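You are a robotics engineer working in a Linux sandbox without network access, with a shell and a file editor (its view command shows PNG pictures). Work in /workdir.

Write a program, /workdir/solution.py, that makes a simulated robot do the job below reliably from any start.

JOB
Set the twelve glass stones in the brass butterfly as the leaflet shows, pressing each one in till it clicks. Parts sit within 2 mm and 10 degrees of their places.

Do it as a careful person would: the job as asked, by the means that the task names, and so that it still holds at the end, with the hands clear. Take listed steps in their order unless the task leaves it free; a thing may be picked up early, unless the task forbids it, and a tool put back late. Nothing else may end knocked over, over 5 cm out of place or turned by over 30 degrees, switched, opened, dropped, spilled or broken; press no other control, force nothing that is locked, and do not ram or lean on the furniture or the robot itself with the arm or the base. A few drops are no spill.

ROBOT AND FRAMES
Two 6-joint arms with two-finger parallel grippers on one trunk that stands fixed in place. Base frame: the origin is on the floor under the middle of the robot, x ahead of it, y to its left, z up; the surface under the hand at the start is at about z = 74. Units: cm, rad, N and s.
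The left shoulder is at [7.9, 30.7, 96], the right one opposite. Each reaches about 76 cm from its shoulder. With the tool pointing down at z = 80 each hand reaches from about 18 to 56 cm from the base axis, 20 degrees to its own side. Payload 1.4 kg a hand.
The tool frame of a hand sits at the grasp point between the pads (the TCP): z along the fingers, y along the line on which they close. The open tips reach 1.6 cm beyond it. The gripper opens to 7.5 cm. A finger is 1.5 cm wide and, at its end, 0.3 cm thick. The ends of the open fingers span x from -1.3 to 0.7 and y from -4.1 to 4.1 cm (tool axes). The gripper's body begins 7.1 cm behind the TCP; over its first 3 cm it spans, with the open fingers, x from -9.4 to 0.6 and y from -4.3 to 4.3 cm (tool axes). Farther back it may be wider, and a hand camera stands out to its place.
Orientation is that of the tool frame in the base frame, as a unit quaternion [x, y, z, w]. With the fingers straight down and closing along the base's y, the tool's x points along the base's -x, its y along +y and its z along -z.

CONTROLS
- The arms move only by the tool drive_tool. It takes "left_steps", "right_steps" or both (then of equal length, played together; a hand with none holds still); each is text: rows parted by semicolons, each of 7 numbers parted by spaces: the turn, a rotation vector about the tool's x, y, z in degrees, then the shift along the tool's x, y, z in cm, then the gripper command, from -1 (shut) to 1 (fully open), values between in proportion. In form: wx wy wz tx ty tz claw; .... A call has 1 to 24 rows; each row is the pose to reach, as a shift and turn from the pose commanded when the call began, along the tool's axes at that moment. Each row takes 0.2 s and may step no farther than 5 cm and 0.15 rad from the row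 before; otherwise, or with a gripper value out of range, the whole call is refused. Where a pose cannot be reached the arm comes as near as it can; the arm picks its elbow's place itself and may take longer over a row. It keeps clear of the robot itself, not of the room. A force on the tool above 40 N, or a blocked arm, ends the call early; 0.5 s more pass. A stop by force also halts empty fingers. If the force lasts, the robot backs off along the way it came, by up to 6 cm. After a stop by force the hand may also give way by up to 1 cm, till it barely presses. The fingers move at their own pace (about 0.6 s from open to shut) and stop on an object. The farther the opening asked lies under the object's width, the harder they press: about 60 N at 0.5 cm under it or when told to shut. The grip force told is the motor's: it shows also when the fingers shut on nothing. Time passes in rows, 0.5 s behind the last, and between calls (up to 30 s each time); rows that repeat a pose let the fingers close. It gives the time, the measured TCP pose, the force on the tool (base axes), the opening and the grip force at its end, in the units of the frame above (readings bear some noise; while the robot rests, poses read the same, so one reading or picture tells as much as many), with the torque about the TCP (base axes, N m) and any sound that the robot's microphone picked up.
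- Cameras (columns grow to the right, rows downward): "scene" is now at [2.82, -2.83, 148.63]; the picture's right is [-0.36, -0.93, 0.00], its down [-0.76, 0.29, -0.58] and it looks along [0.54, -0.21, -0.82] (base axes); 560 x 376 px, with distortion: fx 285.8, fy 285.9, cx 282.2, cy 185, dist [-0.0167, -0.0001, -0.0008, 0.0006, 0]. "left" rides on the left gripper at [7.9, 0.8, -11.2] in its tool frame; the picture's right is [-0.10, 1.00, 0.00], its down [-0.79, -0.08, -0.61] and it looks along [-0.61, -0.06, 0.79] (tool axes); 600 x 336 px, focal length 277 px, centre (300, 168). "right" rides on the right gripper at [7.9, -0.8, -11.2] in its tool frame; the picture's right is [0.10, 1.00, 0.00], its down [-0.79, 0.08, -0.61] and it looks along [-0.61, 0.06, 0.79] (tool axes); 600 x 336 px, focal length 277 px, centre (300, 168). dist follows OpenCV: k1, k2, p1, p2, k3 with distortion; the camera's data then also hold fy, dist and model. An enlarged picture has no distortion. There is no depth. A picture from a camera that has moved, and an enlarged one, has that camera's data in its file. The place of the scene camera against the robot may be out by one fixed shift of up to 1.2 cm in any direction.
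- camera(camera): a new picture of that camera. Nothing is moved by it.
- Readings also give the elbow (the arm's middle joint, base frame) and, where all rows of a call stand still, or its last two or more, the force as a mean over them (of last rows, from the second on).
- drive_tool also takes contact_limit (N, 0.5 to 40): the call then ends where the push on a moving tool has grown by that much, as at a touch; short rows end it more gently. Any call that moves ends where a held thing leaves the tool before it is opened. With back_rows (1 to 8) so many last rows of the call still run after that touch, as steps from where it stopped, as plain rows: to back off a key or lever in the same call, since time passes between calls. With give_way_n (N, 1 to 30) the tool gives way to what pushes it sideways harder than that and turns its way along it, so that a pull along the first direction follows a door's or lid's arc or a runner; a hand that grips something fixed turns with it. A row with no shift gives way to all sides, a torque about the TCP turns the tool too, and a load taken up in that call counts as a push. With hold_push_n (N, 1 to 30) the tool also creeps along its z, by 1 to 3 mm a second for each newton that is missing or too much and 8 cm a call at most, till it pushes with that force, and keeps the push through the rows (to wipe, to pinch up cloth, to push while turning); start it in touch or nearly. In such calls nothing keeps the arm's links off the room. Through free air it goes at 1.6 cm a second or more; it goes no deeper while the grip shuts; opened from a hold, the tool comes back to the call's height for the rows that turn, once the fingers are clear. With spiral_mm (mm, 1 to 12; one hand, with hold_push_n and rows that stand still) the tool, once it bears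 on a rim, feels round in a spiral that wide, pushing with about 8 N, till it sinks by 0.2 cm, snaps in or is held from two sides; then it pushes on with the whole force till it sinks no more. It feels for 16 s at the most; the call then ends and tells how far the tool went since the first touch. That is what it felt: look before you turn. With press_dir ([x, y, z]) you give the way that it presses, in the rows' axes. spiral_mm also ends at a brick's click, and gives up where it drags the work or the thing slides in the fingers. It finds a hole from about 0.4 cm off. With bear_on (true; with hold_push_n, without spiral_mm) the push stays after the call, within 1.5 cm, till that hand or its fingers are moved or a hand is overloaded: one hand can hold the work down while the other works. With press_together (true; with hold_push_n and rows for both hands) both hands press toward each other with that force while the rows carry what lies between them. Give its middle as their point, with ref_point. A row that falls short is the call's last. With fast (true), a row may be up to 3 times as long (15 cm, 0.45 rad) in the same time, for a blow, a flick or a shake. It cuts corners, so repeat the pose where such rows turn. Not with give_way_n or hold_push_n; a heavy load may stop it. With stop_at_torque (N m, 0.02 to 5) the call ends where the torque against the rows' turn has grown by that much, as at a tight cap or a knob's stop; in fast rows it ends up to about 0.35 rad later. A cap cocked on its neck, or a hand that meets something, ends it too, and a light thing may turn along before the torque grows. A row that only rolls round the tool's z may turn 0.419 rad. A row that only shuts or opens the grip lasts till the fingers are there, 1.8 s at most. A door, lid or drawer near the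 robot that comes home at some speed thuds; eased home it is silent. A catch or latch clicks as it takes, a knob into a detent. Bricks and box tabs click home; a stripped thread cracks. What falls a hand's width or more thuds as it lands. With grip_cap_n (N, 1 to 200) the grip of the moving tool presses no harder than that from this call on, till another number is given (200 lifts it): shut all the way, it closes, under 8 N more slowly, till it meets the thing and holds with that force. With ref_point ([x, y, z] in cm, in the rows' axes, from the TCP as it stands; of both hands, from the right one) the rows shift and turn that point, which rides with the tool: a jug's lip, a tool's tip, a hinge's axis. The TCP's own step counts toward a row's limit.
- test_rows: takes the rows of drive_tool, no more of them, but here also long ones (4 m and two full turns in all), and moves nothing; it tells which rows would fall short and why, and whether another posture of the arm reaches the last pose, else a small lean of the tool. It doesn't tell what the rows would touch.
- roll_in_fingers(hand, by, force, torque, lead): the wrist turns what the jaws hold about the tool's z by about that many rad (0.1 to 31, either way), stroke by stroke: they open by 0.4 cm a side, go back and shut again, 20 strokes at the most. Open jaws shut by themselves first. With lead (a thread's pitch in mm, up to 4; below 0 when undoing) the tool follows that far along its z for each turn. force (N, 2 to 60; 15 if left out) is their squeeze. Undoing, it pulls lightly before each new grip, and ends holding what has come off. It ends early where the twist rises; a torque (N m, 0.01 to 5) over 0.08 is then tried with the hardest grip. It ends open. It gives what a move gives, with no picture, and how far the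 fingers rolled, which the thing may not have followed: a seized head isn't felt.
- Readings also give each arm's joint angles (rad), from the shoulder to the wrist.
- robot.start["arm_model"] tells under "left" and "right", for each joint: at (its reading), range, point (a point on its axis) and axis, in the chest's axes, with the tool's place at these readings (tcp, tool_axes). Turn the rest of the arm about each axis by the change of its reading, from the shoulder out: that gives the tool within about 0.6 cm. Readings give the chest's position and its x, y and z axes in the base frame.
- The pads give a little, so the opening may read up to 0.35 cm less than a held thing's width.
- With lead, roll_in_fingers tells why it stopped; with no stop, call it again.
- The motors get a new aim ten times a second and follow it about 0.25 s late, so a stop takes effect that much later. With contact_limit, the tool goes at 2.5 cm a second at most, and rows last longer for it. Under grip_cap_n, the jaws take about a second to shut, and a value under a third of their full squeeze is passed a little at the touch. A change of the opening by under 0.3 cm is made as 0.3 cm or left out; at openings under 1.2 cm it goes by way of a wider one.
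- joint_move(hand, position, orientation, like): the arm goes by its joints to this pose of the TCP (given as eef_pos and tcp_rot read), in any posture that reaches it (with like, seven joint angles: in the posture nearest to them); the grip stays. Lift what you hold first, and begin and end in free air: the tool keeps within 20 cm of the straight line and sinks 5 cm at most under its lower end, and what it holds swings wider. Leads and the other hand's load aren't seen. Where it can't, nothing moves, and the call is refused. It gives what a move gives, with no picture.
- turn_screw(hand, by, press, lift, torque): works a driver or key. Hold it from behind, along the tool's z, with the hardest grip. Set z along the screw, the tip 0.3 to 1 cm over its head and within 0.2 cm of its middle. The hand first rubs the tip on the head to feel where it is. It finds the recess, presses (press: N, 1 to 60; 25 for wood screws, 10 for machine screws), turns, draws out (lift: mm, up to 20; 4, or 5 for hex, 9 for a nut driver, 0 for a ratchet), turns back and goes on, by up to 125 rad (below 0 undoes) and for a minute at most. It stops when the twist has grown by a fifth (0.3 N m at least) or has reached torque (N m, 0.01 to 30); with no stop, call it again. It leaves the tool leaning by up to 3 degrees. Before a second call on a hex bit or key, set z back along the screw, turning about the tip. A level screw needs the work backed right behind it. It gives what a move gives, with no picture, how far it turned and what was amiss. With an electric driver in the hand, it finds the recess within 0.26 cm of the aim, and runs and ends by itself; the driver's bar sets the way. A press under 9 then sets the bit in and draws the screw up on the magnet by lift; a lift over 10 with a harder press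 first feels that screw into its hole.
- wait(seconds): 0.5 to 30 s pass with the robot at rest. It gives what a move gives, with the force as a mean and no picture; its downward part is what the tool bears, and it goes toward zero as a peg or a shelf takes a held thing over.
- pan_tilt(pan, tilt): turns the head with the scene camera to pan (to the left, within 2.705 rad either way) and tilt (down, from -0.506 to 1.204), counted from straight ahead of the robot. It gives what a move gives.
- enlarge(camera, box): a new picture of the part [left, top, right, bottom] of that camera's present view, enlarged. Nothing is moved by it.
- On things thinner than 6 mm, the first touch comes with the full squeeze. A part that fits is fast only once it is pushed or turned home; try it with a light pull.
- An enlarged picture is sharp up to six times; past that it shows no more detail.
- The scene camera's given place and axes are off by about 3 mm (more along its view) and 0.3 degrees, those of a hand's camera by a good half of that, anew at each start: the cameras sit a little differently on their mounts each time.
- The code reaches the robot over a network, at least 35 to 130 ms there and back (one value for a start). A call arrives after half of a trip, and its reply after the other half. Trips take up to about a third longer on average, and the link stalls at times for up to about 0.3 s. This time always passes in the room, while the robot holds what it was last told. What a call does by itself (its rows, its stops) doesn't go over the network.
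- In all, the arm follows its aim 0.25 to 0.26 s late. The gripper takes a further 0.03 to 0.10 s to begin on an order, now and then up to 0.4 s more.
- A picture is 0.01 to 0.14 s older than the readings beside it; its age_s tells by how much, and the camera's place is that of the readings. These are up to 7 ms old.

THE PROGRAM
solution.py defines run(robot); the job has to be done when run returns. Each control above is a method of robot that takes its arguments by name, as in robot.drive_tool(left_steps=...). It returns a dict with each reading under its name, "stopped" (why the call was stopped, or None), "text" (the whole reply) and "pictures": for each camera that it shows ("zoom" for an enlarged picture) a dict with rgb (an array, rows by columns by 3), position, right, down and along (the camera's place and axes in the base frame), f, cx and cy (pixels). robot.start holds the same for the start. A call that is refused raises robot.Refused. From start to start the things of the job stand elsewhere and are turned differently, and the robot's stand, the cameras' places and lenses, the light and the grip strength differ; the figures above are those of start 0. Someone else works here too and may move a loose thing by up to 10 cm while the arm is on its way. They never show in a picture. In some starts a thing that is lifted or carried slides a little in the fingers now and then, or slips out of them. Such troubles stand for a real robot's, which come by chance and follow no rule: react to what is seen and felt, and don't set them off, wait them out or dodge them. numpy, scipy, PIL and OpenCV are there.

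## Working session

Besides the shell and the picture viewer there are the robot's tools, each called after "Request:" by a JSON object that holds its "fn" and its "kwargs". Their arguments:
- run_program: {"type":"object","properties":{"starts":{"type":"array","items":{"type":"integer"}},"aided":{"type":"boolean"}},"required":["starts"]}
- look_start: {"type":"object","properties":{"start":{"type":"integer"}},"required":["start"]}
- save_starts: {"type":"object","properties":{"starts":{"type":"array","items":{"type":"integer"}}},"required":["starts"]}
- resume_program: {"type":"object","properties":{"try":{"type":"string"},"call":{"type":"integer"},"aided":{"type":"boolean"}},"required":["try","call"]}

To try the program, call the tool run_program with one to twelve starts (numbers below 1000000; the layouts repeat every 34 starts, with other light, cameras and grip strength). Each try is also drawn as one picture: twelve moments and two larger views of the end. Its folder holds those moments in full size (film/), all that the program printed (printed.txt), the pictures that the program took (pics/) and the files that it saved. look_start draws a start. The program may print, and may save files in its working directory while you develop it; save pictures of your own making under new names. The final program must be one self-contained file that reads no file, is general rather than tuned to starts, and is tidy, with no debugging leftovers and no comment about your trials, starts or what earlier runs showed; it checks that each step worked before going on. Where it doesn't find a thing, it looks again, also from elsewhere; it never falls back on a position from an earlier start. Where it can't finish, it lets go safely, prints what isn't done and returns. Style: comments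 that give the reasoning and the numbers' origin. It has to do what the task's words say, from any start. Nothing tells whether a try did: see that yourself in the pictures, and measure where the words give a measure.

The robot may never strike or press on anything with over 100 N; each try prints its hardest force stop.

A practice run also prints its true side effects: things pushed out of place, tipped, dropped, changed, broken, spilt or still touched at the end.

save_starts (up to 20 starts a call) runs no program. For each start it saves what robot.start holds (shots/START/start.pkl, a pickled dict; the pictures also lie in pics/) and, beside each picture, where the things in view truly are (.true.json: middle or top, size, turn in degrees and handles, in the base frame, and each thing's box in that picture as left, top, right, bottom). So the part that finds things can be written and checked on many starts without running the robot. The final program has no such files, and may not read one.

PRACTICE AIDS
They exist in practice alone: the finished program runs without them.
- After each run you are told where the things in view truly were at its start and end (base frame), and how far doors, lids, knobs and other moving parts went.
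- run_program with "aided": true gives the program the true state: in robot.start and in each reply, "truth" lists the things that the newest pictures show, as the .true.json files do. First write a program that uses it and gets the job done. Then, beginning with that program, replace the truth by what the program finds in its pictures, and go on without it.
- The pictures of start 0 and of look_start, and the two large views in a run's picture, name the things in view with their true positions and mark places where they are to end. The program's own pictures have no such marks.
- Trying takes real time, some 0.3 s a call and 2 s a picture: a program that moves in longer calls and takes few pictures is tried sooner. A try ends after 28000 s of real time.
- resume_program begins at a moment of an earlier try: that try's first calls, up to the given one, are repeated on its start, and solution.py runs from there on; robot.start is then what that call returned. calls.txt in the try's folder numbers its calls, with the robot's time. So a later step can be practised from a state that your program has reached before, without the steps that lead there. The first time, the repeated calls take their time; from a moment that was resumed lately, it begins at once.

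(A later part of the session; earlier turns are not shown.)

```bash
cd /workdir && cat src/10_shapes.py src/20_views.py src/30_stones.py
```

```text
import copy
import functools
import itertools

import cv2
import numpy as np
from scipy.interpolate import CubicSpline
from scipy.optimize import least_squares
from scipy.spatial.transform import Rotation

# ---------------------------------------------------------------- geometry (cm, rad)

X, Y, Z = np.eye(3)
DEG = np.pi / 180


def rot(vector):
    return Rotation.from_rotvec(vector).as_matrix()


def rotvec(matrix):
    return Rotation.from_matrix(matrix).as_rotvec()


def norm(v):
    return np.linalg.norm(v, axis=-1)


def unit(v):
    return v / np.maximum(norm(v), 1e-9)[..., None]


def dot(a, b):
    return np.sum(a * b, -1)


def ramp(value, low, high):
    """0 at low, 1 at high, linear between."""
    return np.clip((value - low) / (high - low), 0, 1)


def lifted(points, height):
    """Plane points as space points."""
    return np.c_[points, np.broadcast_to(height, len(points))]


class Pose:
    """A rigid placement; calling it maps points from the thing's frame outward."""

    def __init__(self, R=np.eye(3), p=(0, 0, 0)):
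        self.R, self.p = np.array(R, float), np.array(p, float)

    def __call__(self, points):
        return np.asarray(points) @ self.R.T + self.p

    def __matmul__(self, other):
        return Pose(self.R @ other.R, self(other.p))

    @property
    def inv(self):
        return Pose(self.R.T, -self.p @ self.R)

    def moved(self, shift):
        return Pose(self.R, self.p + shift)

    def turned(self, vector, pivot):
        R = rot(vector)
        return Pose(R @ self.R, R @ (self.p - pivot) + pivot)


def angle(a, b):
    """By how much two poses are turned against each other."""
    return np.arccos(np.clip((np.sum(a.R * b.R) - 1) / 2, -1, 1))


def polygon(n, a, b):
    t = 2 * np.pi * np.arange(n) / n
    return np.c_[a * np.cos(t), b * np.sin(t)]


def rectangle(a, b):
    return np.array([[a, -b], [a, b], [-a, b], [-a, -b]])


def side_normals(plan):
    d = unit(np.roll(plan, -1, 0) - plan)
    return np.c_[d[:, 1], -d[:, 0]]


def grown(plan, by):
    n = side_normals(plan)
    m = np.roll(n, 1, 0)
    return plan + by * (n + m) / (1 + dot(n, m))[:, None]


# ---------------------------------------------------------------- the parts

PLANS = {'black': rectangle(.65, 1.7), 'purple': polygon(16, .8, 1.3), 'blue': polygon(16, 1.4, 1.4),
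         'pink': rectangle(.9, .9), 'red': polygon(16, .9, .9), 'green': polygon(6, 1.25, 1.25),
         'white': polygon(16, .712, .712)}
SEATS = {'black': (0, -2.75), 'purple': (0, 2.27), 'blue': (5.22, 3.27), 'pink': (9.34, 6.28),
         'red': (9.34, 2.47), 'green': (4.43, -3.55), 'white': (6.84, -6.67)}
BEZELS = [(kind, np.array([side * x, y, 0])) for kind, (x, y) in SEATS.items()
          for side in ((-1, 1) if x else (1,))]
PLATE, RIM, GAP, WALL = .42, .30, .05, .17
BORDER = np.array([
    (0, -6.42), (.35, -6.03), (.71, -5.07), (.81, -4.85), (1.21, -4.65), (1.47, -4.73), (1.7, -5.02),
    (2.44, -6.31), (3.78, -7.9), (4.72, -8.57), (6.06, -9.04), (7.01, -8.98), (7.88, -8.54),
    (8.71, -7.73), (9.27, -6.24), (9.18, -4.74), (8.5, -3.05), (7.41, -1.86), (6.65, -1.37),
    (6.29, -1.18), (6.08, -1.02), (6.12, -.43), (6.64, -.21), (7.89, .07), (9.3, .46), (10.23, .89),
    (11.35, 2.2), (11.72, 3.46), (11.9, 5.53), (11.65, 7.49), (11.07, 8.5), (10.03, 8.89),
    (8.68, 8.83), (7.08, 8.38), (4.67, 7.11), (2.55, 5.15), (1.84, 4.02), (1.56, 3.65), (1.13, 3.6),
    (.64, 4.58), (.45, 5.46), (.66, 5.87), (.47, 6.58), (0, 6.76)])
VEINS = np.array([[(1.6, 2.65), (4.02, 6.06), (7.64, 7.67)], [(6.86, 3.87), (8.54, 4.36), (11.05, 4.37)],
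                  [(1.85, .26), (5.99, .75), (9.85, .86)], [(1.85, -.76), (5.53, -1.55), (8.34, -3.96)],
                  [(2, -4.35), (3.62, -6.57), (5.66, -8.29)]])


# ---------------------------------------------------------------- pictures and edge fitting

class View:
    """A picture without distortion and the camera that took it."""

    def __init__(self, picture):
        self.rgb = np.asarray(picture['rgb'], np.float32)
        u, _, v = np.linalg.svd(np.stack([picture[k] for k in ('right', 'down', 'along')], 1))
        self.pose = Pose(u @ v, picture['position'])
        self.f = picture['f']
        self.centre = np.array([picture['cx'], picture['cy']]) - .5   # whole numbers at pixel middles
        self.size = np.array(self.rgb.shape[1::-1])
        self.ground = np.percentile(self.rgb[::8, ::8].max(-1), 60)

    def project(self, points):
        local = self.pose.inv(points)
        return self.centre + self.f * local[..., :2] / np.maximum(local[..., 2:], .1)

    def on_level(self, pixel, height):
        """The point at this height that the pixel shows."""
        ray = self.pose.R @ np.r_[(pixel - self.centre) / self.f, 1]
        return self.pose.p + ray * (height - self.pose.p[2]) / min(ray[2], -.05)

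    def scale(self, points):
        """Pixels per cm at these points."""
        return self.f / np.maximum(self.pose.inv(points)[..., 2], 1)

    def holds(self, pixels, margin=3):
        return np.all((pixels > margin) & (pixels < self.size - 1 - margin), -1)

    def sample(self, pixels):
        pixels = pixels.astype(np.float32)
        return cv2.remap(self.rgb, pixels[..., 0], pixels[..., 1], cv2.INTER_LINEAR,
                         borderMode=cv2.BORDER_REPLICATE)


class Scan:
    """Colour profiles across model edges, and the place along each where the edge really is."""

    STEPS = np.arange(-15, 16)

    def __init__(self, view, pose, points, tangents, towards, reach):
        self.view, self.points = view, points
        self.pixels = view.project(pose(points))
        along = unit(view.project(pose(points + .01 * tangents)) - self.pixels)
        across = np.c_[-along[:, 1], along[:, 0]]
        way = view.project(pose(points + .01 * towards)) - self.pixels
        self.across = across * np.where(dot(way, across) < 0, -1, 1)[:, None]
        self.scale = view.scale(pose(points))
        self.step = np.maximum(reach * self.scale, 3) / 10
        grid = self.pixels[:, None] + (self.STEPS * self.step[:, None])[..., None] * self.across[:, None]
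        spread = (np.maximum(1, .07 * self.scale)[:, None] * along)[:, None]
        self.colours = sum(view.sample(grid + k * spread) for k in (-1, -.5, 0, .5, 1)) / 5

    @staticmethod
    def rise(values):
        """The step in a profile at each of its 27 inner samples."""
        return (values[:, 4:] + values[:, 3:-1] - values[:, 1:-3] - values[:, :-4]) / 2

    def choose(self, response, merit):
        """Take the peak of response with the most merit (0 to 1); nearer ones are favoured."""
        middle = response[:, 1:-1]
        peak = (middle >= response[:, 2:]) & (middle > response[:, :-2])
        steps = self.STEPS[3:-3]
        j = np.argmax(peak * merit[:, 1:-1] * np.exp(-.5 * (steps / 9) ** 2), 1)
        i = np.arange(len(j))
        a, b, c = response[i, j], response[i, j + 1], response[i, j + 2]
        offset = (steps[j] + peak[i, j] * .5 * (a - c) / np.minimum(a - 2 * b + c, -1e-6)) * self.step
        self.found = self.pixels + offset[:, None] * self.across
        self.weight = merit[i, j + 1] * peak[i, j] * self.view.holds(self.found)
        self.merit, self.sigma = merit, np.maximum(4 * self.step, .7)
        return self

    def misses(self, pose):
        return dot(self.found - self.view.project(pose(self.points)), self.across)

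    def agreement(self, pose):
        return self.weight / (1 + (self.misses(pose) / self.sigma) ** 2)


def align(scans, pose, prior, firmness, pivot):
    """Robust Gauss-Newton steps that lay the model's edges on the found ones.

    firmness is the inverse covariance of the prior: turns, then shifts of the model's point pivot.
    """
    for _ in range(3):
        centre = pose(pivot)
        H = firmness.copy()
        g = firmness @ np.r_[rotvec(prior.R @ pose.R.T), prior(pivot) - centre]
        for scan in scans:
            view, points, miss = scan.view, pose(scan.points), scan.misses(pose)
            local = view.pose.inv(points)
            slope = np.c_[scan.across, -dot(scan.across, local[:, :2]) / local[:, 2]]
            slope = (view.f / local[:, 2:] * slope) @ view.pose.R.T
            J = np.c_[np.cross(points - centre, slope), slope]
            weight = scan.weight / (scan.sigma * (1 + (miss / scan.sigma) ** 2)) ** 2
            H += J.T @ (J * weight[:, None])
            g += J.T @ (weight * miss)
        step = np.linalg.solve(H, g)
        pose = pose.turned(step[:3], centre).moved(step[3:])
    return pose


def firm(turn, shift):
    """A prior from its standard deviations (one or three of each)."""
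    return np.diag(1 / np.r_[np.ones(3) * turn, np.ones(3) * shift] ** 2)


# ---------------------------------------------------------------- seeing the butterfly

def brassness(rgb):
    """About 0.7 on brass, 0.25 on the bead board, 0.1 or less on the table and on stones."""
    low = np.minimum(rgb[..., 0], rgb[..., 1])
    return (low - rgb[..., 2]) / (low + 15)


class Butterfly:
    """The edges of the butterfly in its own frame: outline, engraved lines and bezel walls."""

    OUTLINE, LINE, BEZEL = range(3)

    def __init__(self):
        loop = np.r_[BORDER, BORDER[-2:0:-1] * [-1, 1], BORDER[:1]]
        length = np.r_[0, np.cumsum(norm(np.diff(loop, axis=0)))]
        curve = CubicSpline(length, loop, bc_type='periodic')
        t = np.linspace(0, length[-1], 400, endpoint=False)
        self.outward = unit(curve(t, 1)) @ [[0, -1], [1, 0]]
        self.outline = curve(t) + .26 * self.outward
        lines, across = [curve(t)], [self.outward]
        for vein in np.r_[VEINS, VEINS * [-1, 1]]:
            for a, b in zip(vein, vein[1:]):
                lines.append(np.linspace(a, b, int(norm(b - a) / .25))[1:-1])
                across.append(np.tile(unit(b - a) @ [[0, -1], [1, 0]], (len(lines[-1]), 1)))
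        self.lines, self.across = np.concatenate(lines), np.concatenate(across)
        self.walls = []
        for kind, seat in BEZELS:
            inner = grown(PLANS[kind], GAP) + seat[:2]
            count = -(-24 // len(inner))
            share = ((np.arange(count) + .5) / count)[:, None]
            faces = [(plan[:, None] * (1 - share) + np.roll(plan, -1, 0)[:, None] * share).reshape(-1, 2)
                     for plan in (inner, grown(inner, WALL))]
            self.walls.append((inner, *faces, np.repeat(side_normals(inner), count, 0)))

    def edges(self, eye, fine):
        """Points, plane normals, ways to the brighter side and sorts of the edges seen from eye."""
        parts = []

        def add(sort, points, height, normals, towards, keep=slice(None)):
            parts.append([a[keep] for a in (lifted(points, height), normals, towards,
                                            np.full(len(points), sort))])

        # The plate's edge is rounded: its silhouette lies low on the near side, high on the far.
        near = dot(unit(eye[:2] - self.outline), self.outward)
        add(self.OUTLINE, self.outline, -.17 - .1 * near, self.outward, lifted(-self.outward, 0))
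        if fine:
            add(self.LINE, self.lines, 0, self.across, lifted(self.across, 0))
            for plan, inner, outer, normals in self.walls:
                # A wall shows as a dark band: its outer face on the near side, its inner on the far.
                near = dot(eye[:2] - outer, normals) > 0
                foot = np.where(near[:, None], outer, inner)
                over = foot + (eye[:2] - foot) * RIM / eye[2]
                wide = np.abs(dot(over - foot, normals)) > .05
                sides = side_normals(plan)
                clear = near | np.all(over @ sides.T < dot(sides, plan) - .03, 1)
                up = np.tile(Z, (len(foot), 1))
                add(self.BEZEL, foot, RIM, normals, up, wide)
                add(self.BEZEL, foot, 0, normals, -up, wide & clear)
        return [np.concatenate(a) for a in zip(*parts)]

    def scan(self, view, pose, reach):
        points, normals, towards, sort = self.edges(pose.inv(view.pose.p), reach < .3)
        keep = view.holds(view.project(pose(points)), -reach * 20) & (view.pose.inv(pose(points))[:, 2] > 4)
        if not keep.any():
            return None
        sort = sort[keep, None]
        scan = Scan(view, pose, points[keep], np.cross(Z, lifted(normals[keep], 0)), towards[keep], reach)
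        brass, light = brassness(scan.colours), np.log(scan.colours[..., 0] + 15)
        before, after = brass[:, :-4], brass[:, 4:]
        # The black fingers against brass must not pass for the outline.
        lit = scan.colours[:, :-4].min(-1) > .3 * scan.colours[:, 4:, 1]
        outline = Scan.rise(np.clip(brass, .1, .65)) / .55 * lit * (after > .35)
        sides = np.pad(light, ((0, 0), (2, 2)), 'edge')
        line = 4 * (np.minimum(sides[:, :-8], sides[:, 8:]) - light[:, 2:-2])
        response = np.where(sort == self.LINE, line, 2 * Scan.rise(light))
        merit = ramp(response, .06, .5) * (np.minimum(before, after) > .35)
        response = np.where(sort == self.LINE, -light[:, 2:-2], response)
        scan.sort = sort[:, 0]
        return scan.choose(np.where(sort == self.OUTLINE, outline, response),
                           np.where(sort == self.OUTLINE, ramp(outline, .1, .4) * (.3 if reach < .2 else 1), merit))

    def fit(self, views, pose, reaches, firmness, pivot=np.zeros(3)):
        """The pose that suits the views, searched within ever smaller reaches, and its support."""
        prior, scans = pose, []
        for reach in reaches:
            scans = [s for s in (self.scan(view, pose, reach) for view in views) if s]
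            pose = align(scans, pose, prior, firmness, pivot)
        return pose, sum(s.agreement(pose).sum() for s in scans), scans


# ---------------------------------------------------------------- seeing the stones

# Every stone has the same profile, measured in close pictures: (height, share of the full plan).
TALL = 1.4
TIERS = [(0, .88), (.14, 1), (.98, 1), (1.23, .84), (TALL, .56)]
MIDDLE = Z * TALL / 2
OVER = Pose(rot(np.pi * X), TALL * Z)   # a stone turned onto its crown
# Hue and its spread (degrees), then the saturations between which a pixel comes to count as coloured.
HUES = {'blue': (222, 32, .2, .4), 'purple': (290, 40, .15, .3), 'pink': (343, 26, .18, .3),
        'red': (0, 20, .4, .55), 'green': (120, 55, .18, .33)}


def likeness(kind, rgb, ground):
    """How much each pixel looks like this kind of stone (0 to 1); ground is the surroundings' brightness."""
    hue, strength, value = np.moveaxis(cv2.cvtColor(np.float32(rgb), cv2.COLOR_RGB2HSV), -1, 0)
    if kind == 'black':
        return ramp(value / ground, .7, .45) * ramp(strength, .75, .5)
    if kind == 'white':
        return ramp(strength, .5, .3) * ramp(value / ground, .4, .7)
    middle, width, pale, strong = HUES[kind]
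    return ramp(np.abs((hue - middle + 180) % 360 - 180), width, .6 * width) * ramp(strength, pale, strong)


def contrast(rgb):
    """Colours on a log scale, so that a step counts alike in light and shade; the offset tames the grain."""
    return 1.36 * np.log(rgb + 60)


class Shape:
    """A stone's shape, its origin in the middle of its flat foot, and the ways to find it in a view.

    Glass takes on the look of its surroundings, so the pose comes from the edges between facets.
    """

    def __init__(self, kind):
        self.kind, self.plan = kind, PLANS[kind]
        n = len(self.plan)
        self.period = 2 * np.pi / (2 if kind in ('black', 'purple') else n)
        self.twins = [Pose(rot(Z * turn)) for turn in np.arange(0, 6.28, self.period)]
        self.corners = np.concatenate([lifted(self.plan * size, z) for z, size in TIERS])
        self.radius = norm(self.plan).max()
        # Where the pads can take it: across opposite sides; the oval only across its two axes.
        self.sides = lifted(side_normals(rectangle(1, 1) if kind == 'purple' else self.plan), 0)
        top = len(self.corners) - n
        faces = [list(range(n))[::-1], list(range(top, top + n))]
        faces += [[t + i, t + (i + 1) % n, t + n + (i + 1) % n, t + n + i]
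                  for t in range(0, top, n) for i in range(n)]
        a, b, c = self.corners[[f[:3] for f in faces]].transpose(1, 0, 2)
        self.normals = unit(np.cross(b - a, c - a))
        self.levels = dot(self.normals, a)
        edges = {}
        for k, face in enumerate(faces):
            for ends in zip(face, face[1:] + face[:1]):
                edges.setdefault(tuple(sorted(ends)), []).append(k)
        self.ends, self.faces = self.corners[list(edges)], np.array(list(edges.values()))
        span = self.ends[:, 1] - self.ends[:, 0]
        counts = np.maximum(np.round(norm(span) / .28), 1).astype(int)
        self.edge = np.repeat(np.arange(len(span)), counts)
        share = np.concatenate([(np.arange(k) + .5) / k for k in counts])
        self.points = self.ends[self.edge, 0] + share[:, None] * span[self.edge]
        self.tangents = unit(span)[self.edge]

    def width(self, direction):
        return np.ptp(self.corners @ direction)

    def facing(self, eye):
        """For each edge, how many of its two faces look at eye: 1 on the silhouette, 2 inside it."""
        return (self.normals @ eye > self.levels)[self.faces].sum(1)

    def scan(self, view, pose, reach, shown):
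        seen = self.facing(pose.inv(view.pose.p))[self.edge]
        keep = (seen == 1 if reach > .2 else seen > 0) & shown   # from afar, inner edges only mislead
        outward = self.normals[self.faces[self.edge[keep]]].sum(1)
        scan = Scan(view, pose, self.points[keep], self.tangents[keep], outward, reach)
        scan.silhouette = seen[keep] == 1
        step = norm(Scan.rise(contrast(scan.colours)))
        like = likeness(self.kind, scan.colours, view.ground)
        inside = np.maximum.accumulate(like[:, ::-1], 1)[:, ::-1]
        bounds = .5 + .5 * inside[:, :-4] - .4 * like[:, 4:] * (self.kind != 'white')
        return scan.choose(step, ramp(step, .02, .2) ** .5 * np.where(scan.silhouette[:, None], bounds, .6))

    def fit(self, view, pose, reaches, firmness, shown=True):
        """The pose near this one that suits the view, and a score: about 1 if true, under 0.4 by chance.

        The score is the edge strength right on the model's edges less that beside them.
        """
        prior = pose
        for reach in reaches:
            pose = align([self.scan(view, pose, reach, shown)], pose, prior, firmness, MIDDLE)
        scan = self.scan(view, pose, .12, shown)
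        merit = np.maximum(scan.merit[:, 1:-1], .8 * np.maximum(scan.merit[:, 2:], scan.merit[:, :-2]))
        gain = merit[:, 12] - merit[:, np.r_[4:9, 16:21]].mean(1)
        return pose, np.sum(gain * view.holds(scan.pixels)) / max(scan.silhouette.sum(), 8)

    def colour(self, view, pose):
        """How much of the stone's inner part, lying like this, has the stone's colour."""
        pixels = view.project(pose(self.points * .8 + MIDDLE * .2))
        return likeness(self.kind, view.sample(pixels[None]), view.ground).mean()

    def rated(self, view, fit):
        """Black shows few edges of its own, so a fit is marked down where it takes in the ground beside it."""
        return fit[0], fit[1] * (ramp(self.colour(view, fit[0]), 0, .9) if self.kind == 'black' else 1)

    def refit(self, view, pose):
        """The pose and score in a new view, whose place may be some millimetres out against the last one's."""
        shifts = np.random.default_rng(0).normal(0, .2, (12, 3))
        fits = [self.fit(view, pose, (.4, .3, .2, .12, .08, .06), firm(.08, .5))]
        fits += [self.fit(view, pose.moved(shift), (.2, .12, .08, .06), firm(.04, .3)) for shift in shifts]
        return max((self.rated(view, fit) for fit in fits), key=lambda fit: fit[1] + .1 * (fit[0] is fits[0][0]))

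    def attitudes(self):
        """Orientations by their tilt, close enough together for a fit to do the rest."""
        turns = np.linspace(0, self.period, round(self.period / (11 * DEG)), endpoint=False)
        for tilt, count in ((0, 1), (16, 6), (32, 10), (50, 12), (70, 14), (90, 20), (135, 8), (180, 1)):
            yield [rot(Z * heading) @ rot(Y * tilt * DEG) @ rot(Z * turn)
                   for heading in np.linspace(0, 2 * np.pi, count, endpoint=False) for turn in turns]

    def template(self, view, pose, zoom):
        """The stone as edge directions and area, drawn round its middle with zoom times the view's scale."""
        half = int((self.radius + .8) * view.scale(pose(MIDDLE)) * zoom)
        image = np.zeros((2 * half + 1, 2 * half + 1, 3), np.float32)
        ends = (view.project(pose(self.ends)) - view.project(pose(MIDDLE))) * zoom + half
        seen = self.facing(pose.inv(view.pose.p))
        d = ends[:, 1] - ends[:, 0]
        angle = 2 * np.arctan2(d[:, 0], -d[:, 1])
        for sort, weight in ((2, .25), (1, 1)):
            for (a, b), t in zip(np.int32(ends[seen == sort] * 16), angle[seen == sort]):
                cv2.line(image, a, b, (weight * np.cos(t), weight * np.sin(t), 0), 1, cv2.LINE_8, 4)
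        area = np.zeros(image.shape[:2], np.float32)
        cv2.fillConvexPoly(area, cv2.convexHull(np.int32(ends.reshape(-1, 2) * 16)), 1, cv2.LINE_8, 4)
        ring = cv2.dilate(area, np.ones((5, 5))) - area
        image[..., :2] /= norm(d[seen == 1]).sum()
        image[..., 2] = (area / area.sum() - ring / ring.sum()) * (.3 if self.kind == 'white' else 1)
        return image

    def evidence(self, rgb):
        """What templates are matched with: the direction (doubled) of colour edges, and the likeness."""
        smooth = cv2.GaussianBlur(contrast(rgb), (0, 0), .8)
        gx, gy = (cv2.Sobel(smooth, -1, *axes) / 8 for axes in ((1, 0), (0, 1)))
        power = dot(gx, gx) + dot(gy, gy) + .03 ** 2
        return np.dstack([(dot(gx, gx) - dot(gy, gy)) / power, 2 * dot(gx, gy) / power,
                          likeness(self.kind, rgb, np.percentile(rgb.max(-1), 60))]).astype(np.float32)

    def guesses(self, view, near, within, fineness):
        """The three best template matches of each tilt, at fineness pixels a cm."""
        pixel, zoom = view.project(near), fineness / view.scale(near)
        side = 2 * int((within + self.radius + .85) * fineness) + 3
        warp = np.c_[np.eye(2) * zoom, side // 2 - pixel * zoom]
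        evidence = self.evidence(cv2.warpAffine(cv2.GaussianBlur(view.rgb, (0, 0), .35 / zoom), warp,
                                                (side, side), borderMode=cv2.BORDER_REPLICATE))
        for attitudes in self.attitudes():
            matches = []
            for R in attitudes:
                template = self.template(view, Pose(R, near - R @ MIDDLE), zoom)
                match = cv2.matchTemplate(evidence, template, cv2.TM_CCORR)
                _, best, _, place = cv2.minMaxLoc(match)
                middle = view.on_level(pixel + (np.array(place) - len(match) // 2) / zoom, near[2])
                matches.append((best, Pose(R, middle - R @ MIDDLE)))
            yield from (pose for _, pose in sorted(matches, key=lambda match: -match[0])[:3])

    def find(self, view, near, within):
        """The pose and score of a stone whose middle is within so many cm of near, however it lies.

        Reflections make many false fits, so the best ones are shaken and turned over to see if they hold.
        """
        def rank(fit):
            return -fit[1] - .03 * (fit[0].R[2, 2] > .995)

        fits, chance, loose = [], np.random.default_rng(0), firm(.15, [1, 1, .5])
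        for fineness in (12, 20):
            for pose in self.guesses(view, near, within, fineness):
                fits += [self.rated(view, self.fit(view, pose, reaches, loose))
                         for reaches in ((.3, .21, .15, .1, .07), (.15, .1, .07))]
            for i in range(40):
                pose = sorted(fits, key=rank)[chance.integers(1 + (40 - i) // 5)][0]
                if i % 5 == 4:
                    pose = pose @ Pose(rot(np.pi * (X, Y)[i % 2]), TALL * Z)
                pose = pose.turned(chance.normal(0, .1, 3), pose(MIDDLE))
                pose = pose.moved(view.pose.R @ chance.normal(0, [.07, .07, .5]))
                fits.append(self.rated(view, self.fit(view, pose, (.18, .12, .08, .07), loose)))
            near, within = min(fits, key=rank)[0](MIDDLE), .35
        return min(fits, key=rank)

    def identify(self, view, near, within):
        """How sure the best reading is, and its pose: it has to beat both chance and itself turned over.

        Chance does better for white, whose colour is also that of the table, of paper and of the candles.
        """
        pose, score = self.find(view, near, within)
        rival = max(.65 if self.kind == 'white' else .4, self.refit(view, pose @ OVER)[1])
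        note(' found', self.kind, pose(MIDDLE), 'tilt %.0f score %.2f rival %.2f' % (tilt_of(pose.R), score, rival), truth(self, self.kind, pose(MIDDLE)))
        return score - rival, pose
```

Request:
{"fn": "run_program", "kwargs": {"starts": [6,10,17,26,0,1,2,4], "aided": true}}

```text
start 6: the program ran to its end; ended at 1043 s after 701 calls; force stops 0; side effects: none; picture: runs/022_start6/film.png
truly, at the start (base frame, cm): brass butterfly middle [63.4, -20.3, 74.3], turned 90.0 degrees; oval purple stone middle [34.5, -41.9, 74.7], turned -145.0 degrees; long black stone middle [66.0, -13.2, 75.0], turned 1.0 degrees; large round blue stone middle [40.5, -22.8, 75.5], turned 169.0 degrees; large round blue stone middle [32.2, -21.6, 74.7], turned -10.0 degrees; square pink stone middle [49.4, 1.7, 75.1], turned 25.0 degrees; square pink stone middle [50.9, -19.6, 74.7], turned 155.0 degrees; medium round red stone middle [30.8, -7.3, 74.7], turned -2.0 degrees; medium round red stone middle [40.1, -36.2, 74.7], turned -163.0 degrees; six-sided green stone middle [44.2, -31.6, 75.5], turned -173.0 degrees; six-sided green stone middle [63.9, -19.5, 75.3], turned 41.0 degrees; small round white stone middle [60.3, -15.2, 75.0], turned -52.0 degrees; small round white stone middle [55.9, -22.4, 74.7], turned -117.0 degrees; beige bead board middle [42.1, -14.0, 74.4], turned -90.0 degrees; brass candle holder middle [43.7, 12.5, 75.6], turned -90.0 degrees; daisy figure middle [49.7, 12.5, 77.1], turned -90.0 degrees
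truly, at the end (base frame, cm): brass butterfly middle [63.4, -20.9, 74.3], turned 90.0 degrees; oval purple stone middle [61.2, -20.9, 75.0], turned -90.0 degrees; long black stone middle [66.2, -20.9, 75.0], turned -90.0 degrees; large round blue stone middle [60.2, -26.1, 75.0], turned -179.0 degrees; large round blue stone middle [60.2, -15.7, 75.0], turned -23.0 degrees; square pink stone middle [57.2, -11.6, 75.1], turned -1.0 degrees; square pink stone middle [57.2, -30.2, 75.1], turned -180.0 degrees; medium round red stone middle [61.0, -11.6, 75.0], turned -23.0 degrees; medium round red stone middle [61.0, -30.2, 75.0], turned -135.0 degrees; six-sided green stone middle [67.0, -16.5, 75.0], turned -150.0 degrees; six-sided green stone middle [67.0, -25.3, 75.0], turned 90.0 degrees; small round white stone middle [70.1, -27.8, 75.0], turned -112.0 degrees; small round white stone middle [70.1, -14.2, 75.0], turned -136.0 degrees; pink mailer left front ear middle [36.5, -67.7, 74.1], turned to -0.0 degrees (shut 90.0, open 0.0); pink mailer left inner wall middle [44.7, -59.6, 74.1], turned to -0.0 degrees (shut 90.0, open 0.0); pink mailer left wall top middle [44.7, -63.0, 74.1], turned to -0.0 degrees (shut 90.0, open 0.0)
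truly, parts that move: pink mailer left front ear turns from 90 (shut) to 0 (open) degrees: -0 at the start, -0 to -0 on the way, -0 at the end; pink mailer left inner wall turns from 90 (shut) to 0 (open) degrees: -0 at the start, -0 to -0 on the way, -0 at the end; pink mailer left wall top turns from 90 (shut) to 0 (open) degrees: -0 at the start, -0 to -0 on the way, -0 at the end
2.01 -0.  ] [-0.  -0.  -1.5]
#682   lag [ 1.32  1.66 -0.  ] [ 0.96  1.16 -1.5 ]
#683   lag [ 0.67  0.9  -0.  ] [ 1.89  2.33 -1.5 ]
#684   lag [ 0.12  0.23 -0.  ] [ 2.56  3.23 -1.5 ]
#684   lag [ 0.12  0.23 -0.  ] [ 2.56  3.23 -1.5 ]
#691 butterfly 0.67 802 [ 63.69 -20.03  73.85] 89.94843070882148
#701 off home [-0.02 -0.63 -0.  ]
All twelve stones are set.
--------------------------------------------------------------------------------------------------------------------------------------------------------------------------------------------------------------------------------------------------------------------------------------------------------------------------------------------------------------------------------------------------------------------------------------------------------------------------------------------------------------------------------------------------------------------------------------------------------------------------------------------------------------------------------------------------------------------------------------------------------------------------------------------------------------------------------------------------------------------------------------------------------------------------------------------------------------------------------------------------------------------------------------------------------------------------------------------------------------------------------------------------------------------------------------------------------------------------------------------------------------------------------------------------------------------------------------------------------------------------------------------------------------------------------------------------------------------------------------------------------------------------------------------------------------------------------------------------------------------------------------------------------------------------------------------------------------------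----------------------------------------------------------------------------------------------------------------------------------------------------------------------------------------------------------------------------------------------------------------------------------------------------------------------------------------------------------------------------------------------------------------------------------------------------------------
END done 12 calls 701 real 1243 cpu 132

start 10: the program ran to its end; ended at 998 s after 645 calls; force stops 0; side effects: none; picture: runs/022_start10/film.png
truly, at the start (base frame, cm): brass butterfly middle [60.4, 0.0, 74.3], turned -98.0 degrees; oval purple stone middle [36.5, 27.1, 74.7], turned -130.0 degrees; long black stone middle [60.9, 3.0, 75.0], turned -107.0 degrees; large round blue stone middle [32.1, -3.3, 74.7], turned 149.0 degrees; large round blue stone middle [39.8, -24.1, 74.7], turned -12.0 degrees; square pink stone middle [49.8, -10.9, 74.7], turned 63.0 degrees; square pink stone middle [44.1, 20.4, 75.5], turned -92.0 degrees; medium round red stone middle [60.7, 9.2, 75.1], turned -67.0 degrees; medium round red stone middle [33.8, -11.0, 75.0], turned 31.0 degrees; six-sided green stone middle [51.7, 5.5, 74.9], turned 151.0 degrees; six-sided green stone middle [51.6, -17.8, 74.7], turned 17.0 degrees; small round white stone middle [45.8, -13.3, 75.5], turned 39.0 degrees; small round white stone middle [60.4, -3.5, 75.0], turned -134.0 degrees; beige bead board middle [39.8, 3.0, 74.4], turned -87.0 degrees; brass candle holder middle [43.7, 32.5, 75.6], turned -90.0 degrees; daisy figure middle [49.7, 32.5, 77.1], turned -90.0 degrees
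truly, at the end (base frame, cm): brass butterfly middle [60.1, 0.0, 74.3], turned -96.0 degrees; oval purple stone middle [62.3, -0.3, 75.0], turned -97.0 degrees; long black stone middle [57.3, 0.3, 75.0], turned -96.0 degrees; large round blue stone middle [63.8, 4.8, 75.0], turned 150.0 degrees; large round blue stone middle [62.7, -5.5, 75.0], turned -28.0 degrees; square pink stone middle [65.2, -9.9, 75.1], turned -6.0 degrees; square pink stone middle [67.3, 8.5, 75.1], turned -98.0 degrees; medium round red stone middle [63.5, 9.0, 75.0], turned -75.0 degrees; medium round red stone middle [61.4, -9.5, 75.0], turned -96.0 degrees; six-sided green stone middle [57.0, 4.8, 75.0], turned 84.0 degrees; six-sided green stone middle [56.0, -4.0, 75.0], turned 23.0 degrees; small round white stone middle [52.7, -6.0, 75.0], turned 39.0 degrees; small round white stone middle [54.2, 7.5, 75.0], turned -52.0 degrees; pink mailer front wall middle [36.4, -58.0, 74.1], turned to 0.0 degrees (shut 90.0, open 0.0); pink mailer left front ear middle [36.5, -47.7, 74.1], turned to -0.0 degrees (shut 90.0, open 0.0); pink mailer right front ear middle [36.5, -68.3, 74.1], turned to -0.0 degrees (shut 90.0, open 0.0)
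truly, parts that move: pink mailer left front ear turns from 90 (shut) to 0 (open) degrees: -0 at the start, -0 to -0 on the way, -0 at the end; pink mailer front wall turns from 90 (shut) to 0 (open) degrees: 0 at the start, 0 to 0 on the way, 0 at the end; pink mailer right front ear turns from 90 (shut) to 0 (open) degrees: -0 at the start, -0 to -0 on the way, -0 at the end; pink mailer left inner wall turns from 90 (shut) to 0 (open) degrees: -0 at the start, -0 to -0 on the way, -0 at the end; pink mailer left wall top turns from 90 (shut) to 0 (open) degrees: -0 at the start, -0 to -0 on the way, -0 at the end
  0.81 -0.  ] [-0.  -0.  -1.5]
#626   lag [ 1.4   0.83 -0.  ] [ 1.37  0.61 -1.5 ]
#627   lag [ 0.73  0.4  -0.  ] [ 2.66  1.38 -1.5 ]
#628   lag [ 0.27  0.19 -0.  ] [ 3.39  1.78 -1.5 ]
#628   lag [ 0.27  0.19 -0.  ] [ 3.39  1.78 -1.5 ]
#635 butterfly 0.63 793 [59.8   0.79 73.71] -96.24877677198619
#645 off home [-0.31 -0.06 -0.  ]
All twelve stones are set.
-----------------------------------------------------------------------------------------------------------------------------------------------------------------------------------------------------------------------------------------------------------------------------------------------------------------------------------------------------------------------------------------------------------------------------------------------------------------------------------------------------------------------------------------------------------------------------------------------------------------------------------------------------------------------------------------------------------------------------------------------------------------------------------------------------------------------------------------------------------------------------------------------------------------------------------------------------------------------------------------------------------------------------------------------------------------------------------------------------------------------------------------------------------------------------------------------------------------------------------------------------------------------------------------------------------------------------------------------------------------------------------------------------------------------------------------------------------------------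-------------------------------------------------------------------------------------------------------------------------------------------------------------------------------------------------------------------------------------------------------------------------------------------------------------------------------------------------------------------------------------------------------------------------------------------------------------------------------------------------------------------------------------------------------------------------------------------------------------------------------------------------------------------------------------------------------------
END done 12 calls 645 real 1120 cpu 119

start 17: the program ran to its end; ended at 921 s after 608 calls; force stops 0; side effects: none; picture: runs/022_start17/film.png
truly, at the start (base frame, cm): brass butterfly middle [55.9, -7.1, 74.3], turned -95.0 degrees; oval purple stone middle [35.0, -34.6, 74.7], turned -155.0 degrees; long black stone middle [53.3, -14.7, 75.0], turned 139.0 degrees; large round blue stone middle [52.9, 12.8, 74.7], turned 160.0 degrees; large round blue stone middle [60.2, -27.3, 74.7], turned 10.0 degrees; square pink stone middle [46.9, -11.5, 75.0], turned -30.0 degrees; square pink stone middle [40.3, -6.7, 75.5], turned -16.0 degrees; medium round red stone middle [45.9, -7.8, 74.9], turned 37.0 degrees; medium round red stone middle [27.4, -3.3, 74.7], turned -168.0 degrees; six-sided green stone middle [42.4, -2.6, 74.7], turned -147.0 degrees; six-sided green stone middle [56.7, -5.2, 75.0], turned 161.0 degrees; small round white stone middle [27.2, -10.7, 74.7], turned -100.0 degrees; small round white stone middle [36.5, -4.3, 75.5], turned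 -77.0 degrees; beige bead board middle [34.7, -8.0, 74.4], turned -90.0 degrees; brass candle holder middle [38.7, 22.5, 75.6], turned -90.0 degrees; daisy figure middle [44.7, 22.5, 77.1], turned -90.0 degrees
truly, at the end (base frame, cm): brass butterfly middle [54.9, -6.5, 74.3], turned -93.0 degrees; oval purple stone middle [57.1, -6.7, 75.0], turned -93.0 degrees; long black stone middle [52.1, -6.4, 75.0], turned 86.0 degrees; large round blue stone middle [58.4, -1.5, 75.0], turned 132.0 degrees; large round blue stone middle [57.8, -11.9, 75.0], turned 20.0 degrees; square pink stone middle [60.6, -16.2, 75.1], turned -93.0 degrees; square pink stone middle [61.6, 2.4, 75.1], turned -4.0 degrees; medium round red stone middle [57.8, 2.6, 75.0], turned -27.0 degrees; medium round red stone middle [56.8, -15.9, 75.0], turned 41.0 degrees; six-sided green stone middle [51.1, -10.7, 75.0], turned -153.0 degrees; six-sided green stone middle [51.6, -1.9, 75.0], turned 146.0 degrees; small round white stone middle [47.8, -12.9, 75.0], turned 132.0 degrees; small round white stone middle [48.6, 0.6, 75.0], turned -94.0 degrees; pink mailer left front ear middle [31.5, -57.8, 74.1], turned to -0.0 degrees (shut 90.0, open 0.0); pink mailer front wall middle [31.4, -68.0, 74.1], turned to 0.0 degrees (shut 90.0, open 0.0); pink mailer left outer wall middle [39.7, -56.5, 74.1], turned to -0.0 degrees (shut 90.0, open 0.0)
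truly, parts that move: pink mailer front wall turns from 90 (shut) to 0 (open) degrees: 0 at the start, 0 to 0 on the way, 0 at the end; pink mailer left wall top turns from 90 (shut) to 0 (open) degrees: -0 at the start, -0 to -0 on the way, -0 at the end; pink mailer left inner wall turns from 90 (shut) to 0 (open) degrees: -0 at the start, -0 to -0 on the way, -0 at the end; pink mailer left front ear turns from 90 (shut) to 0 (open) degrees: -0 at the start, -0 to -0 on the way, -0 at the end; pink mailer left outer wall turns from 90 (shut) to 0 (open) degrees: -0 at the start, -0 to -0 on the way, -0 at the end
 -0.91 -0.  ] [-0.  -0.  -1.5]
#589   lag [ 1.49 -0.84 -0.  ] [ 1.32 -0.72 -1.5 ]
#590   lag [ 0.95 -0.55 -0.  ] [ 2.62 -1.45 -1.5 ]
#591   lag [ 0.14 -0.11 -0.  ] [ 3.58 -2.   -1.5 ]
#591   lag [ 0.14 -0.11 -0.  ] [ 3.58 -2.   -1.5 ]
#598 butterfly 0.64 793 [54.54 -5.67 73.55] -93.16147378249755
#608 off home [-1.01  0.59 -0.  ]
All twelve stones are set.
-----------------------------------------------------------------------------------------------------------------------------------------------------------------------------------------------------------------------------------------------------------------------------------------------------------------------------------------------------------------------------------------------------------------------------------------------------------------------------------------------------------------------------------------------------------------------------------------------------------------------------------------------------------------------------------------------------------------------------------------------------------------------------------------------------------------------------------------------------------------------------------------------------------------------------------------------------------------------------------------------------------------------------------------------------------------------------------------------------------------------------------------------------------------------------------------------------------------------------------------------------------------------------------------------------------------------------------------------------------------------------------------------------------------------------------------------------------------------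-------------------------------------------------------------------------------------------------------------------------------------------------------------------------------------------------------------------------------------------------------------------------------------------------------------------------------------------------------------------------------------------------------------------------------------------------------------------------------------------------------------------------------------------------------------------------------------------------------------------------------------------------------------------------------------------------------------
END done 12 calls 608 real 1038 cpu 104

start 26: the program ran to its end; ended at 1045 s after 706 calls; force stops 0; side effects: none; picture: runs/022_start26/film.png
truly, at the start (base frame, cm): brass butterfly middle [64.0, 2.2, 74.3], turned 91.0 degrees; oval purple stone middle [33.8, 4.2, 75.5], turned -113.0 degrees; long black stone middle [32.9, 27.6, 74.7], turned -14.0 degrees; large round blue stone middle [56.3, -16.5, 74.7], turned 131.0 degrees; square pink stone middle [49.7, 12.1, 74.7], turned 51.0 degrees; square pink stone middle [52.2, -9.7, 74.7], turned -167.0 degrees; medium round red stone middle [50.8, 3.6, 74.7], turned -111.0 degrees; medium round red stone middle [45.6, -6.0, 75.1], turned -122.0 degrees; six-sided green stone middle [42.2, -25.5, 74.7], turned 81.0 degrees; six-sided green stone middle [49.9, -20.0, 74.7], turned 21.0 degrees; small round white stone middle [68.2, 18.2, 74.7], turned 32.0 degrees; small round white stone middle [61.5, -2.8, 75.2], turned 67.0 degrees; beige bead board middle [39.0, 2.4, 74.4], turned -93.0 degrees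; pink mailer left front ear middle [36.5, -47.8, 74.1], turned to -0.0 degrees (shut 90.0, open 0.0); pink mailer front wall middle [36.4, -58.0, 74.1], turned to 0.0 degrees (shut 90.0, open 0.0); pink mailer left outer wall middle [44.7, -46.5, 74.1], turned to -0.0 degrees (shut 90.0, open 0.0)
truly, at the end (base frame, cm): brass butterfly middle [62.6, 3.4, 74.3], turned 96.0 degrees; oval purple stone middle [60.5, 3.2, 75.0], turned -84.0 degrees; long black stone middle [65.5, 3.7, 75.0], turned -84.0 degrees; large round blue stone middle [60.0, -2.1, 75.0], turned 29.0 degrees; large round blue stone middle [59.0, 8.2, 75.0], turned -152.0 degrees; square pink stone middle [55.6, 12.0, 75.1], turned 95.0 degrees; square pink stone middle [57.5, -6.5, 75.1], turned -174.0 degrees; medium round red stone middle [59.3, 12.4, 75.0], turned -84.0 degrees; medium round red stone middle [61.2, -6.1, 75.0], turned -151.0 degrees; six-sided green stone middle [65.8, 8.1, 75.0], turned 96.0 degrees; six-sided green stone middle [66.7, -0.6, 75.0], turned 37.0 degrees; small round white stone middle [70.0, -2.7, 75.0], turned 51.0 degrees; small round white stone middle [68.6, 10.8, 75.0], turned 73.0 degrees; pink mailer front wall middle [36.4, -58.0, 74.1], turned to 0.0 degrees (shut 90.0, open 0.0); pink mailer left front ear middle [36.5, -47.8, 74.1], turned to -0.0 degrees (shut 90.0, open 0.0); pink mailer right front ear middle [36.5, -68.3, 74.1], turned to -0.0 degrees (shut 90.0, open 0.0)
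truly, parts that move: pink mailer left front ear turns from 90 (shut) to 0 (open) degrees: -0 at the start, -0 to -0 on the way, -0 at the end; pink mailer front wall turns from 90 (shut) to 0 (open) degrees: 0 at the start, 0 to 0 on the way, 0 at the end; pink mailer left outer wall turns from 90 (shut) to 0 (open) degrees: -0 at the start, -0 to -0 on the way, -0 at the end; pink mailer right front ear turns from 90 (shut) to 0 (open) degrees: -0 at the start, -0 to -0 on the way, -0 at the end; pink mailer left inner wall turns from 90 (shut) to 0 (open) degrees: -0 at the start, -0 to -0 on the way, -0 at the end; pink mailer left wall top turns from 90 (shut) to 0 (open) degrees: -0 at the start, -0 to -0 on the way, -0 at the end
1.58 -2.11  0.  ] [-0.  -0.  -1.5]
#687   lag [ 1.47 -1.97  0.  ] [ 0.9 -1.2 -1.5]
#688   lag [ 0.78 -0.9   0.  ] [ 1.79 -2.4  -1.5 ]
#689   lag [ 0.39 -0.26  0.  ] [ 2.57 -3.3  -1.5 ]
#689   lag [ 0.39 -0.26  0.  ] [ 2.57 -3.3  -1.5 ]
#696 butterfly 0.66 789 [62.68  3.86 73.42] 96.01687933355649
#706 off home [-1.34  1.22  0.  ]
All twelve stones are set.
--------------------------------------------------------------------------------------------------------------------------------------------------------------------------------------------------------------------------------------------------------------------------------------------------------------------------------------------------------------------------------------------------------------------------------------------------------------------------------------------------------------------------------------------------------------------------------------------------------------------------------------------------------------------------------------------------------------------------------------------------------------------------------------------------------------------------------------------------------------------------------------------------------------------------------------------------------------------------------------------------------------------------------------------------------------------------------------------------------------------------------------------------------------------------------------------------------------------------------------------------------------------------------------------------------------------------------------------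----------------------------------------------------------------------------------------------------------------------------------------------------------------------------------------------------------------------------------------------------------------------------------------------------------------------------------------------------------------------------------------------------------------------------------------------------------------------------------------------------------------------------------------------------------------------------------------------------------------------------------------------------------------------------------------------------------------------------------------------------------------------------------------------------------------------------------------
END done 12 calls 706 real 1183 cpu 101

start 0: the program ran to its end; ended at 1017 s after 675 calls; force stops 0; side effects: none; picture: runs/022_start0/film.png
truly, at the start (base frame, cm): brass butterfly middle [63.3, -16.1, 74.3], turned -91.0 degrees; oval purple stone middle [62.9, -7.9, 74.9], turned 46.0 degrees; long black stone middle [60.3, -15.9, 75.4], turned 51.0 degrees; large round blue stone middle [41.9, 9.9, 74.7], turned 93.0 degrees; large round blue stone middle [62.9, 3.9, 74.7], turned 162.0 degrees; square pink stone middle [43.9, -29.1, 75.5], turned -11.0 degrees; square pink stone middle [39.7, -28.5, 75.5], turned 105.0 degrees; medium round red stone middle [67.2, -10.6, 75.3], turned 22.0 degrees; medium round red stone middle [53.6, -37.5, 74.7], turned 20.0 degrees; six-sided green stone middle [31.2, -7.4, 74.7], turned -92.0 degrees; six-sided green stone middle [48.8, -23.4, 74.7], turned 99.0 degrees; small round white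 stone middle [32.6, -14.6, 74.7], turned -93.0 degrees; small round white stone middle [48.9, -19.3, 74.7], turned 40.0 degrees; brass candle holder middle [43.7, 33.4, 75.6], turned -90.0 degrees; brass candle holder middle [43.7, 28.1, 75.6], turned -90.0 degrees; ladybird figure middle [49.7, 33.4, 77.4], turned -90.0 degrees
truly, at the end (base frame, cm): brass butterfly middle [63.1, -17.3, 74.3], turned -94.0 degrees; oval purple stone middle [65.2, -17.4, 75.0], turned -94.0 degrees; long black stone middle [60.3, -17.1, 75.0], turned 86.0 degrees; large round blue stone middle [65.9, -22.7, 75.0], turned 41.0 degrees; large round blue stone middle [66.6, -12.3, 75.0], turned 109.0 degrees; square pink stone middle [69.8, -8.4, 75.1], turned -4.0 degrees; square pink stone middle [68.6, -27.0, 75.1], turned 86.0 degrees; medium round red stone middle [66.0, -8.2, 75.0], turned 19.0 degrees; medium round red stone middle [64.8, -26.7, 75.0], turned 19.0 degrees; six-sided green stone middle [59.2, -21.5, 75.0], turned -94.0 degrees; six-sided green stone middle [59.7, -12.7, 75.0], turned 86.0 degrees; small round white stone middle [55.9, -23.6, 75.0], turned 88.0 degrees; small round white stone middle [56.8, -10.1, 75.0], turned 41.0 degrees; pink mailer left front ear middle [36.5, -62.8, 74.1], turned to -0.0 degrees (shut 90.0, open 0.0); pink mailer front wall middle [36.4, -73.0, 74.1], turned to 0.0 degrees (shut 90.0, open 0.0); pink mailer left inner wall middle [44.7, -54.6, 74.1], turned to -0.0 degrees (shut 90.0, open 0.0)
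truly, parts that move: pink mailer left front ear turns from 90 (shut) to 0 (open) degrees: -0 at the start, -0 to -0 on the way, -0 at the end; pink mailer front wall turns from 90 (shut) to 0 (open) degrees: 0 at the start, 0 to 0 on the way, 0 at the end; pink mailer left inner wall turns from 90 (shut) to 0 (open) degrees: -0 at the start, -0 to -0 on the way, -0 at the end; pink mailer left wall top turns from 90 (shut) to 0 (open) degrees: -0 at the start, -0 to -0 on the way, -0 at the end; pink mailer left lid wing turns from 90 (shut) to 0 (open) degrees: 0 at the start, 0 to 0 on the way, 0 at the end
.15 -0.  ] [-0.  -0.  -1.5]
#657   lag [ 0.44  1.65 -0.  ] [ 0.41  1.44 -1.5 ]
#658   lag [ 0.23  0.74 -0.  ] [ 0.8   2.89 -1.5 ]
#658   lag [ 0.23  0.74 -0.  ] [ 0.8   2.89 -1.5 ]
#658   lag [ 0.23  0.74 -0.  ] [ 0.8   2.89 -1.5 ]
#665 butterfly 0.69 796 [ 62.19 -17.04  73.8 ] -93.63661177035668
#675 off home [-0.22 -1.2  -0.  ]
All twelve stones are set.
-----------------------------------------------------------------------------------------------------------------------------------------------------------------------------------------------------------------------------------------------------------------------------------------------------------------------------------------------------------------------------------------------------------------------------------------------------------------------------------------------------------------------------------------------------------------------------------------------------------------------------------------------------------------------------------------------------------------------------------------------------------------------------------------------------------------------------------------------------------------------------------------------------------------------------------------------------------------------------------------------------------------------------------------------------------------------------------------------------------------------------------------------------------------------------------------------------------------------------------------------------------------------------------------------------------------------------------------------------------------------------------------------------------------------------------------------------------------------------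-------------------------------------------------------------------------------------------------------------------------------------------------------------------------------------------------------------------------------------------------------------------------------------------------------------------------------------------------------------------------------------------------------------------------------------------------------------------------------------------------------------------------------------------------------------------------------------------------------------------------------------------------------------------------------------------------------
END done 12 calls 675 real 1193 cpu 132

start 1: the program ran to its end; ended at 673 s after 469 calls; force stops 0; side effects: none; picture: runs/022_start1/film.png
truly, at the start (base frame, cm): brass butterfly middle [49.8, -16.5, 74.3], turned 89.0 degrees; oval purple stone middle [40.4, 2.8, 74.7], turned -19.0 degrees; long black stone middle [47.6, 7.4, 74.7], turned 54.0 degrees; large round blue stone middle [42.7, 17.9, 74.7], turned -126.0 degrees; large round blue stone middle [25.2, 12.7, 75.5], turned -68.0 degrees; square pink stone middle [27.3, 6.4, 75.5], turned 97.0 degrees; square pink stone middle [35.9, -2.8, 75.0], turned -4.0 degrees; medium round red stone middle [61.8, -4.0, 74.7], turned 84.0 degrees; medium round red stone middle [40.8, -4.8, 74.9], turned -147.0 degrees; six-sided green stone middle [39.9, -20.9, 74.7], turned 106.0 degrees; six-sided green stone middle [31.8, -0.6, 75.5], turned -36.0 degrees; small round white stone middle [46.6, -6.9, 75.4], turned -30.0 degrees; small round white stone middle [32.8, -9.1, 75.5], turned -44.0 degrees;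 brass candle holder middle [33.7, 43.4, 75.6], turned -90.0 degrees; brass candle holder middle [33.7, 38.1, 75.6], turned -90.0 degrees; ladybird figure middle [39.7, 43.4, 77.4], turned -90.0 degrees
truly, at the end (base frame, cm): brass butterfly middle [49.5, -17.2, 74.3], turned 87.0 degrees; oval purple stone middle [47.3, -17.1, 75.0], turned -93.0 degrees; long black stone middle [52.3, -17.3, 75.0], turned 88.0 degrees; large round blue stone middle [46.1, -22.2, 75.0], turned 177.0 degrees; large round blue stone middle [46.5, -11.8, 75.0], turned -115.0 degrees; square pink stone middle [43.7, -7.6, 75.1], turned -4.0 degrees; square pink stone middle [42.9, -26.2, 75.1], turned -1.0 degrees; medium round red stone middle [47.5, -7.8, 75.0], turned 110.0 degrees; medium round red stone middle [46.7, -26.3, 75.0], turned 178.0 degrees; six-sided green stone middle [52.9, -21.7, 75.0], turned 87.0 degrees; six-sided green stone middle [53.3, -12.9, 75.0], turned -32.0 degrees; small round white stone middle [55.9, -24.3, 75.0], turned -25.0 degrees; small round white stone middle [56.5, -10.7, 75.0], turned -48.0 degrees; pink mailer left front ear middle [26.5, -52.8, 74.1], turned to -0.0 degrees (shut 90.0, open 0.0); pink mailer front wall middle [26.4, -63.0, 74.1], turned to 0.0 degrees (shut 90.0, open 0.0); pink mailer left outer wall middle [34.7, -51.5, 74.1], turned to -0.0 degrees (shut 90.0, open 0.0)
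truly, parts that move: pink mailer left front ear turns from 90 (shut) to 0 (open) degrees: -0 at the start, -0 to -0 on the way, -0 at the end; pink mailer front wall turns from 90 (shut) to 0 (open) degrees: 0 at the start, 0 to 0 on the way, 0 at the end; pink mailer left outer wall turns from 90 (shut) to 0 (open) degrees: -0 at the start, -0 to -0 on the way, -0 at the end; pink mailer left inner wall turns from 90 (shut) to 0 (open) degrees: -0 at the start, -0 to -0 on the way, -0 at the end; pink mailer left wall top turns from 90 (shut) to 0 (open) degrees: -0 at the start, -0 to -0 on the way, -0 at the end; pink mailer left back ear turns from 90 (shut) to 0 (open) degrees: 0 at the start, 0 to 0 on the way, 0 at the end
6 -0.02  0.17]
#448    settled 2 [-0.02  0.04  0.03] yaw -0.2
#449    worked [-0.02  0.01 -0.03]
#450    press 10 False [-2.3, -1.2, 11.0] [-0.18  0.07 -0.3 ]
#451    press 16 True [-0.4, -1.1, 17.0] [-0.29  0.03 -0.58]
#452   attempt 0 clicked True
#459 butterfly 0.67 839 [ 49.49 -16.45  73.58] 87.58890354285823
#469 off home None
All twelve stones are set.
------------------------------------------------------------------------------------------------------------------------------------------------------------------------------------------------------------------------------------------------------------------------------------------------------------------------------------------------------------------------------------------------------------------------------------------------------------------------------------------------------------------------------------------------------------------------------------------------------------------------------------------------------------------------------------------------------------------------------------------------------------------------------------------------------------------------------------------------------------------------------------------------------------------------------------------------------------------------------------------------------------------------------------------------------------------------------------------------------------------------------------------------------------------------------------------------------------------------------------------------------------------------------------------------------------------------------------------------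------------------------------------------------------------------------------------------------------------------------------------------------------------------------------------------------------------------------------------------------------------------------------------------------------------------------------------------------------------------------------------------------------------------------------------------------------------------------------------------------------------------------------------------------------------------------------------------------------------------------------------------------------------------------------------------------------------------------------------------------------------------------------------------------------------------------------------
END done 12 calls 469 real 791 cpu 72

start 2: the program ran to its end; ended at 803 s after 536 calls; force stops 0; side effects: none; picture: runs/022_start2/film.png
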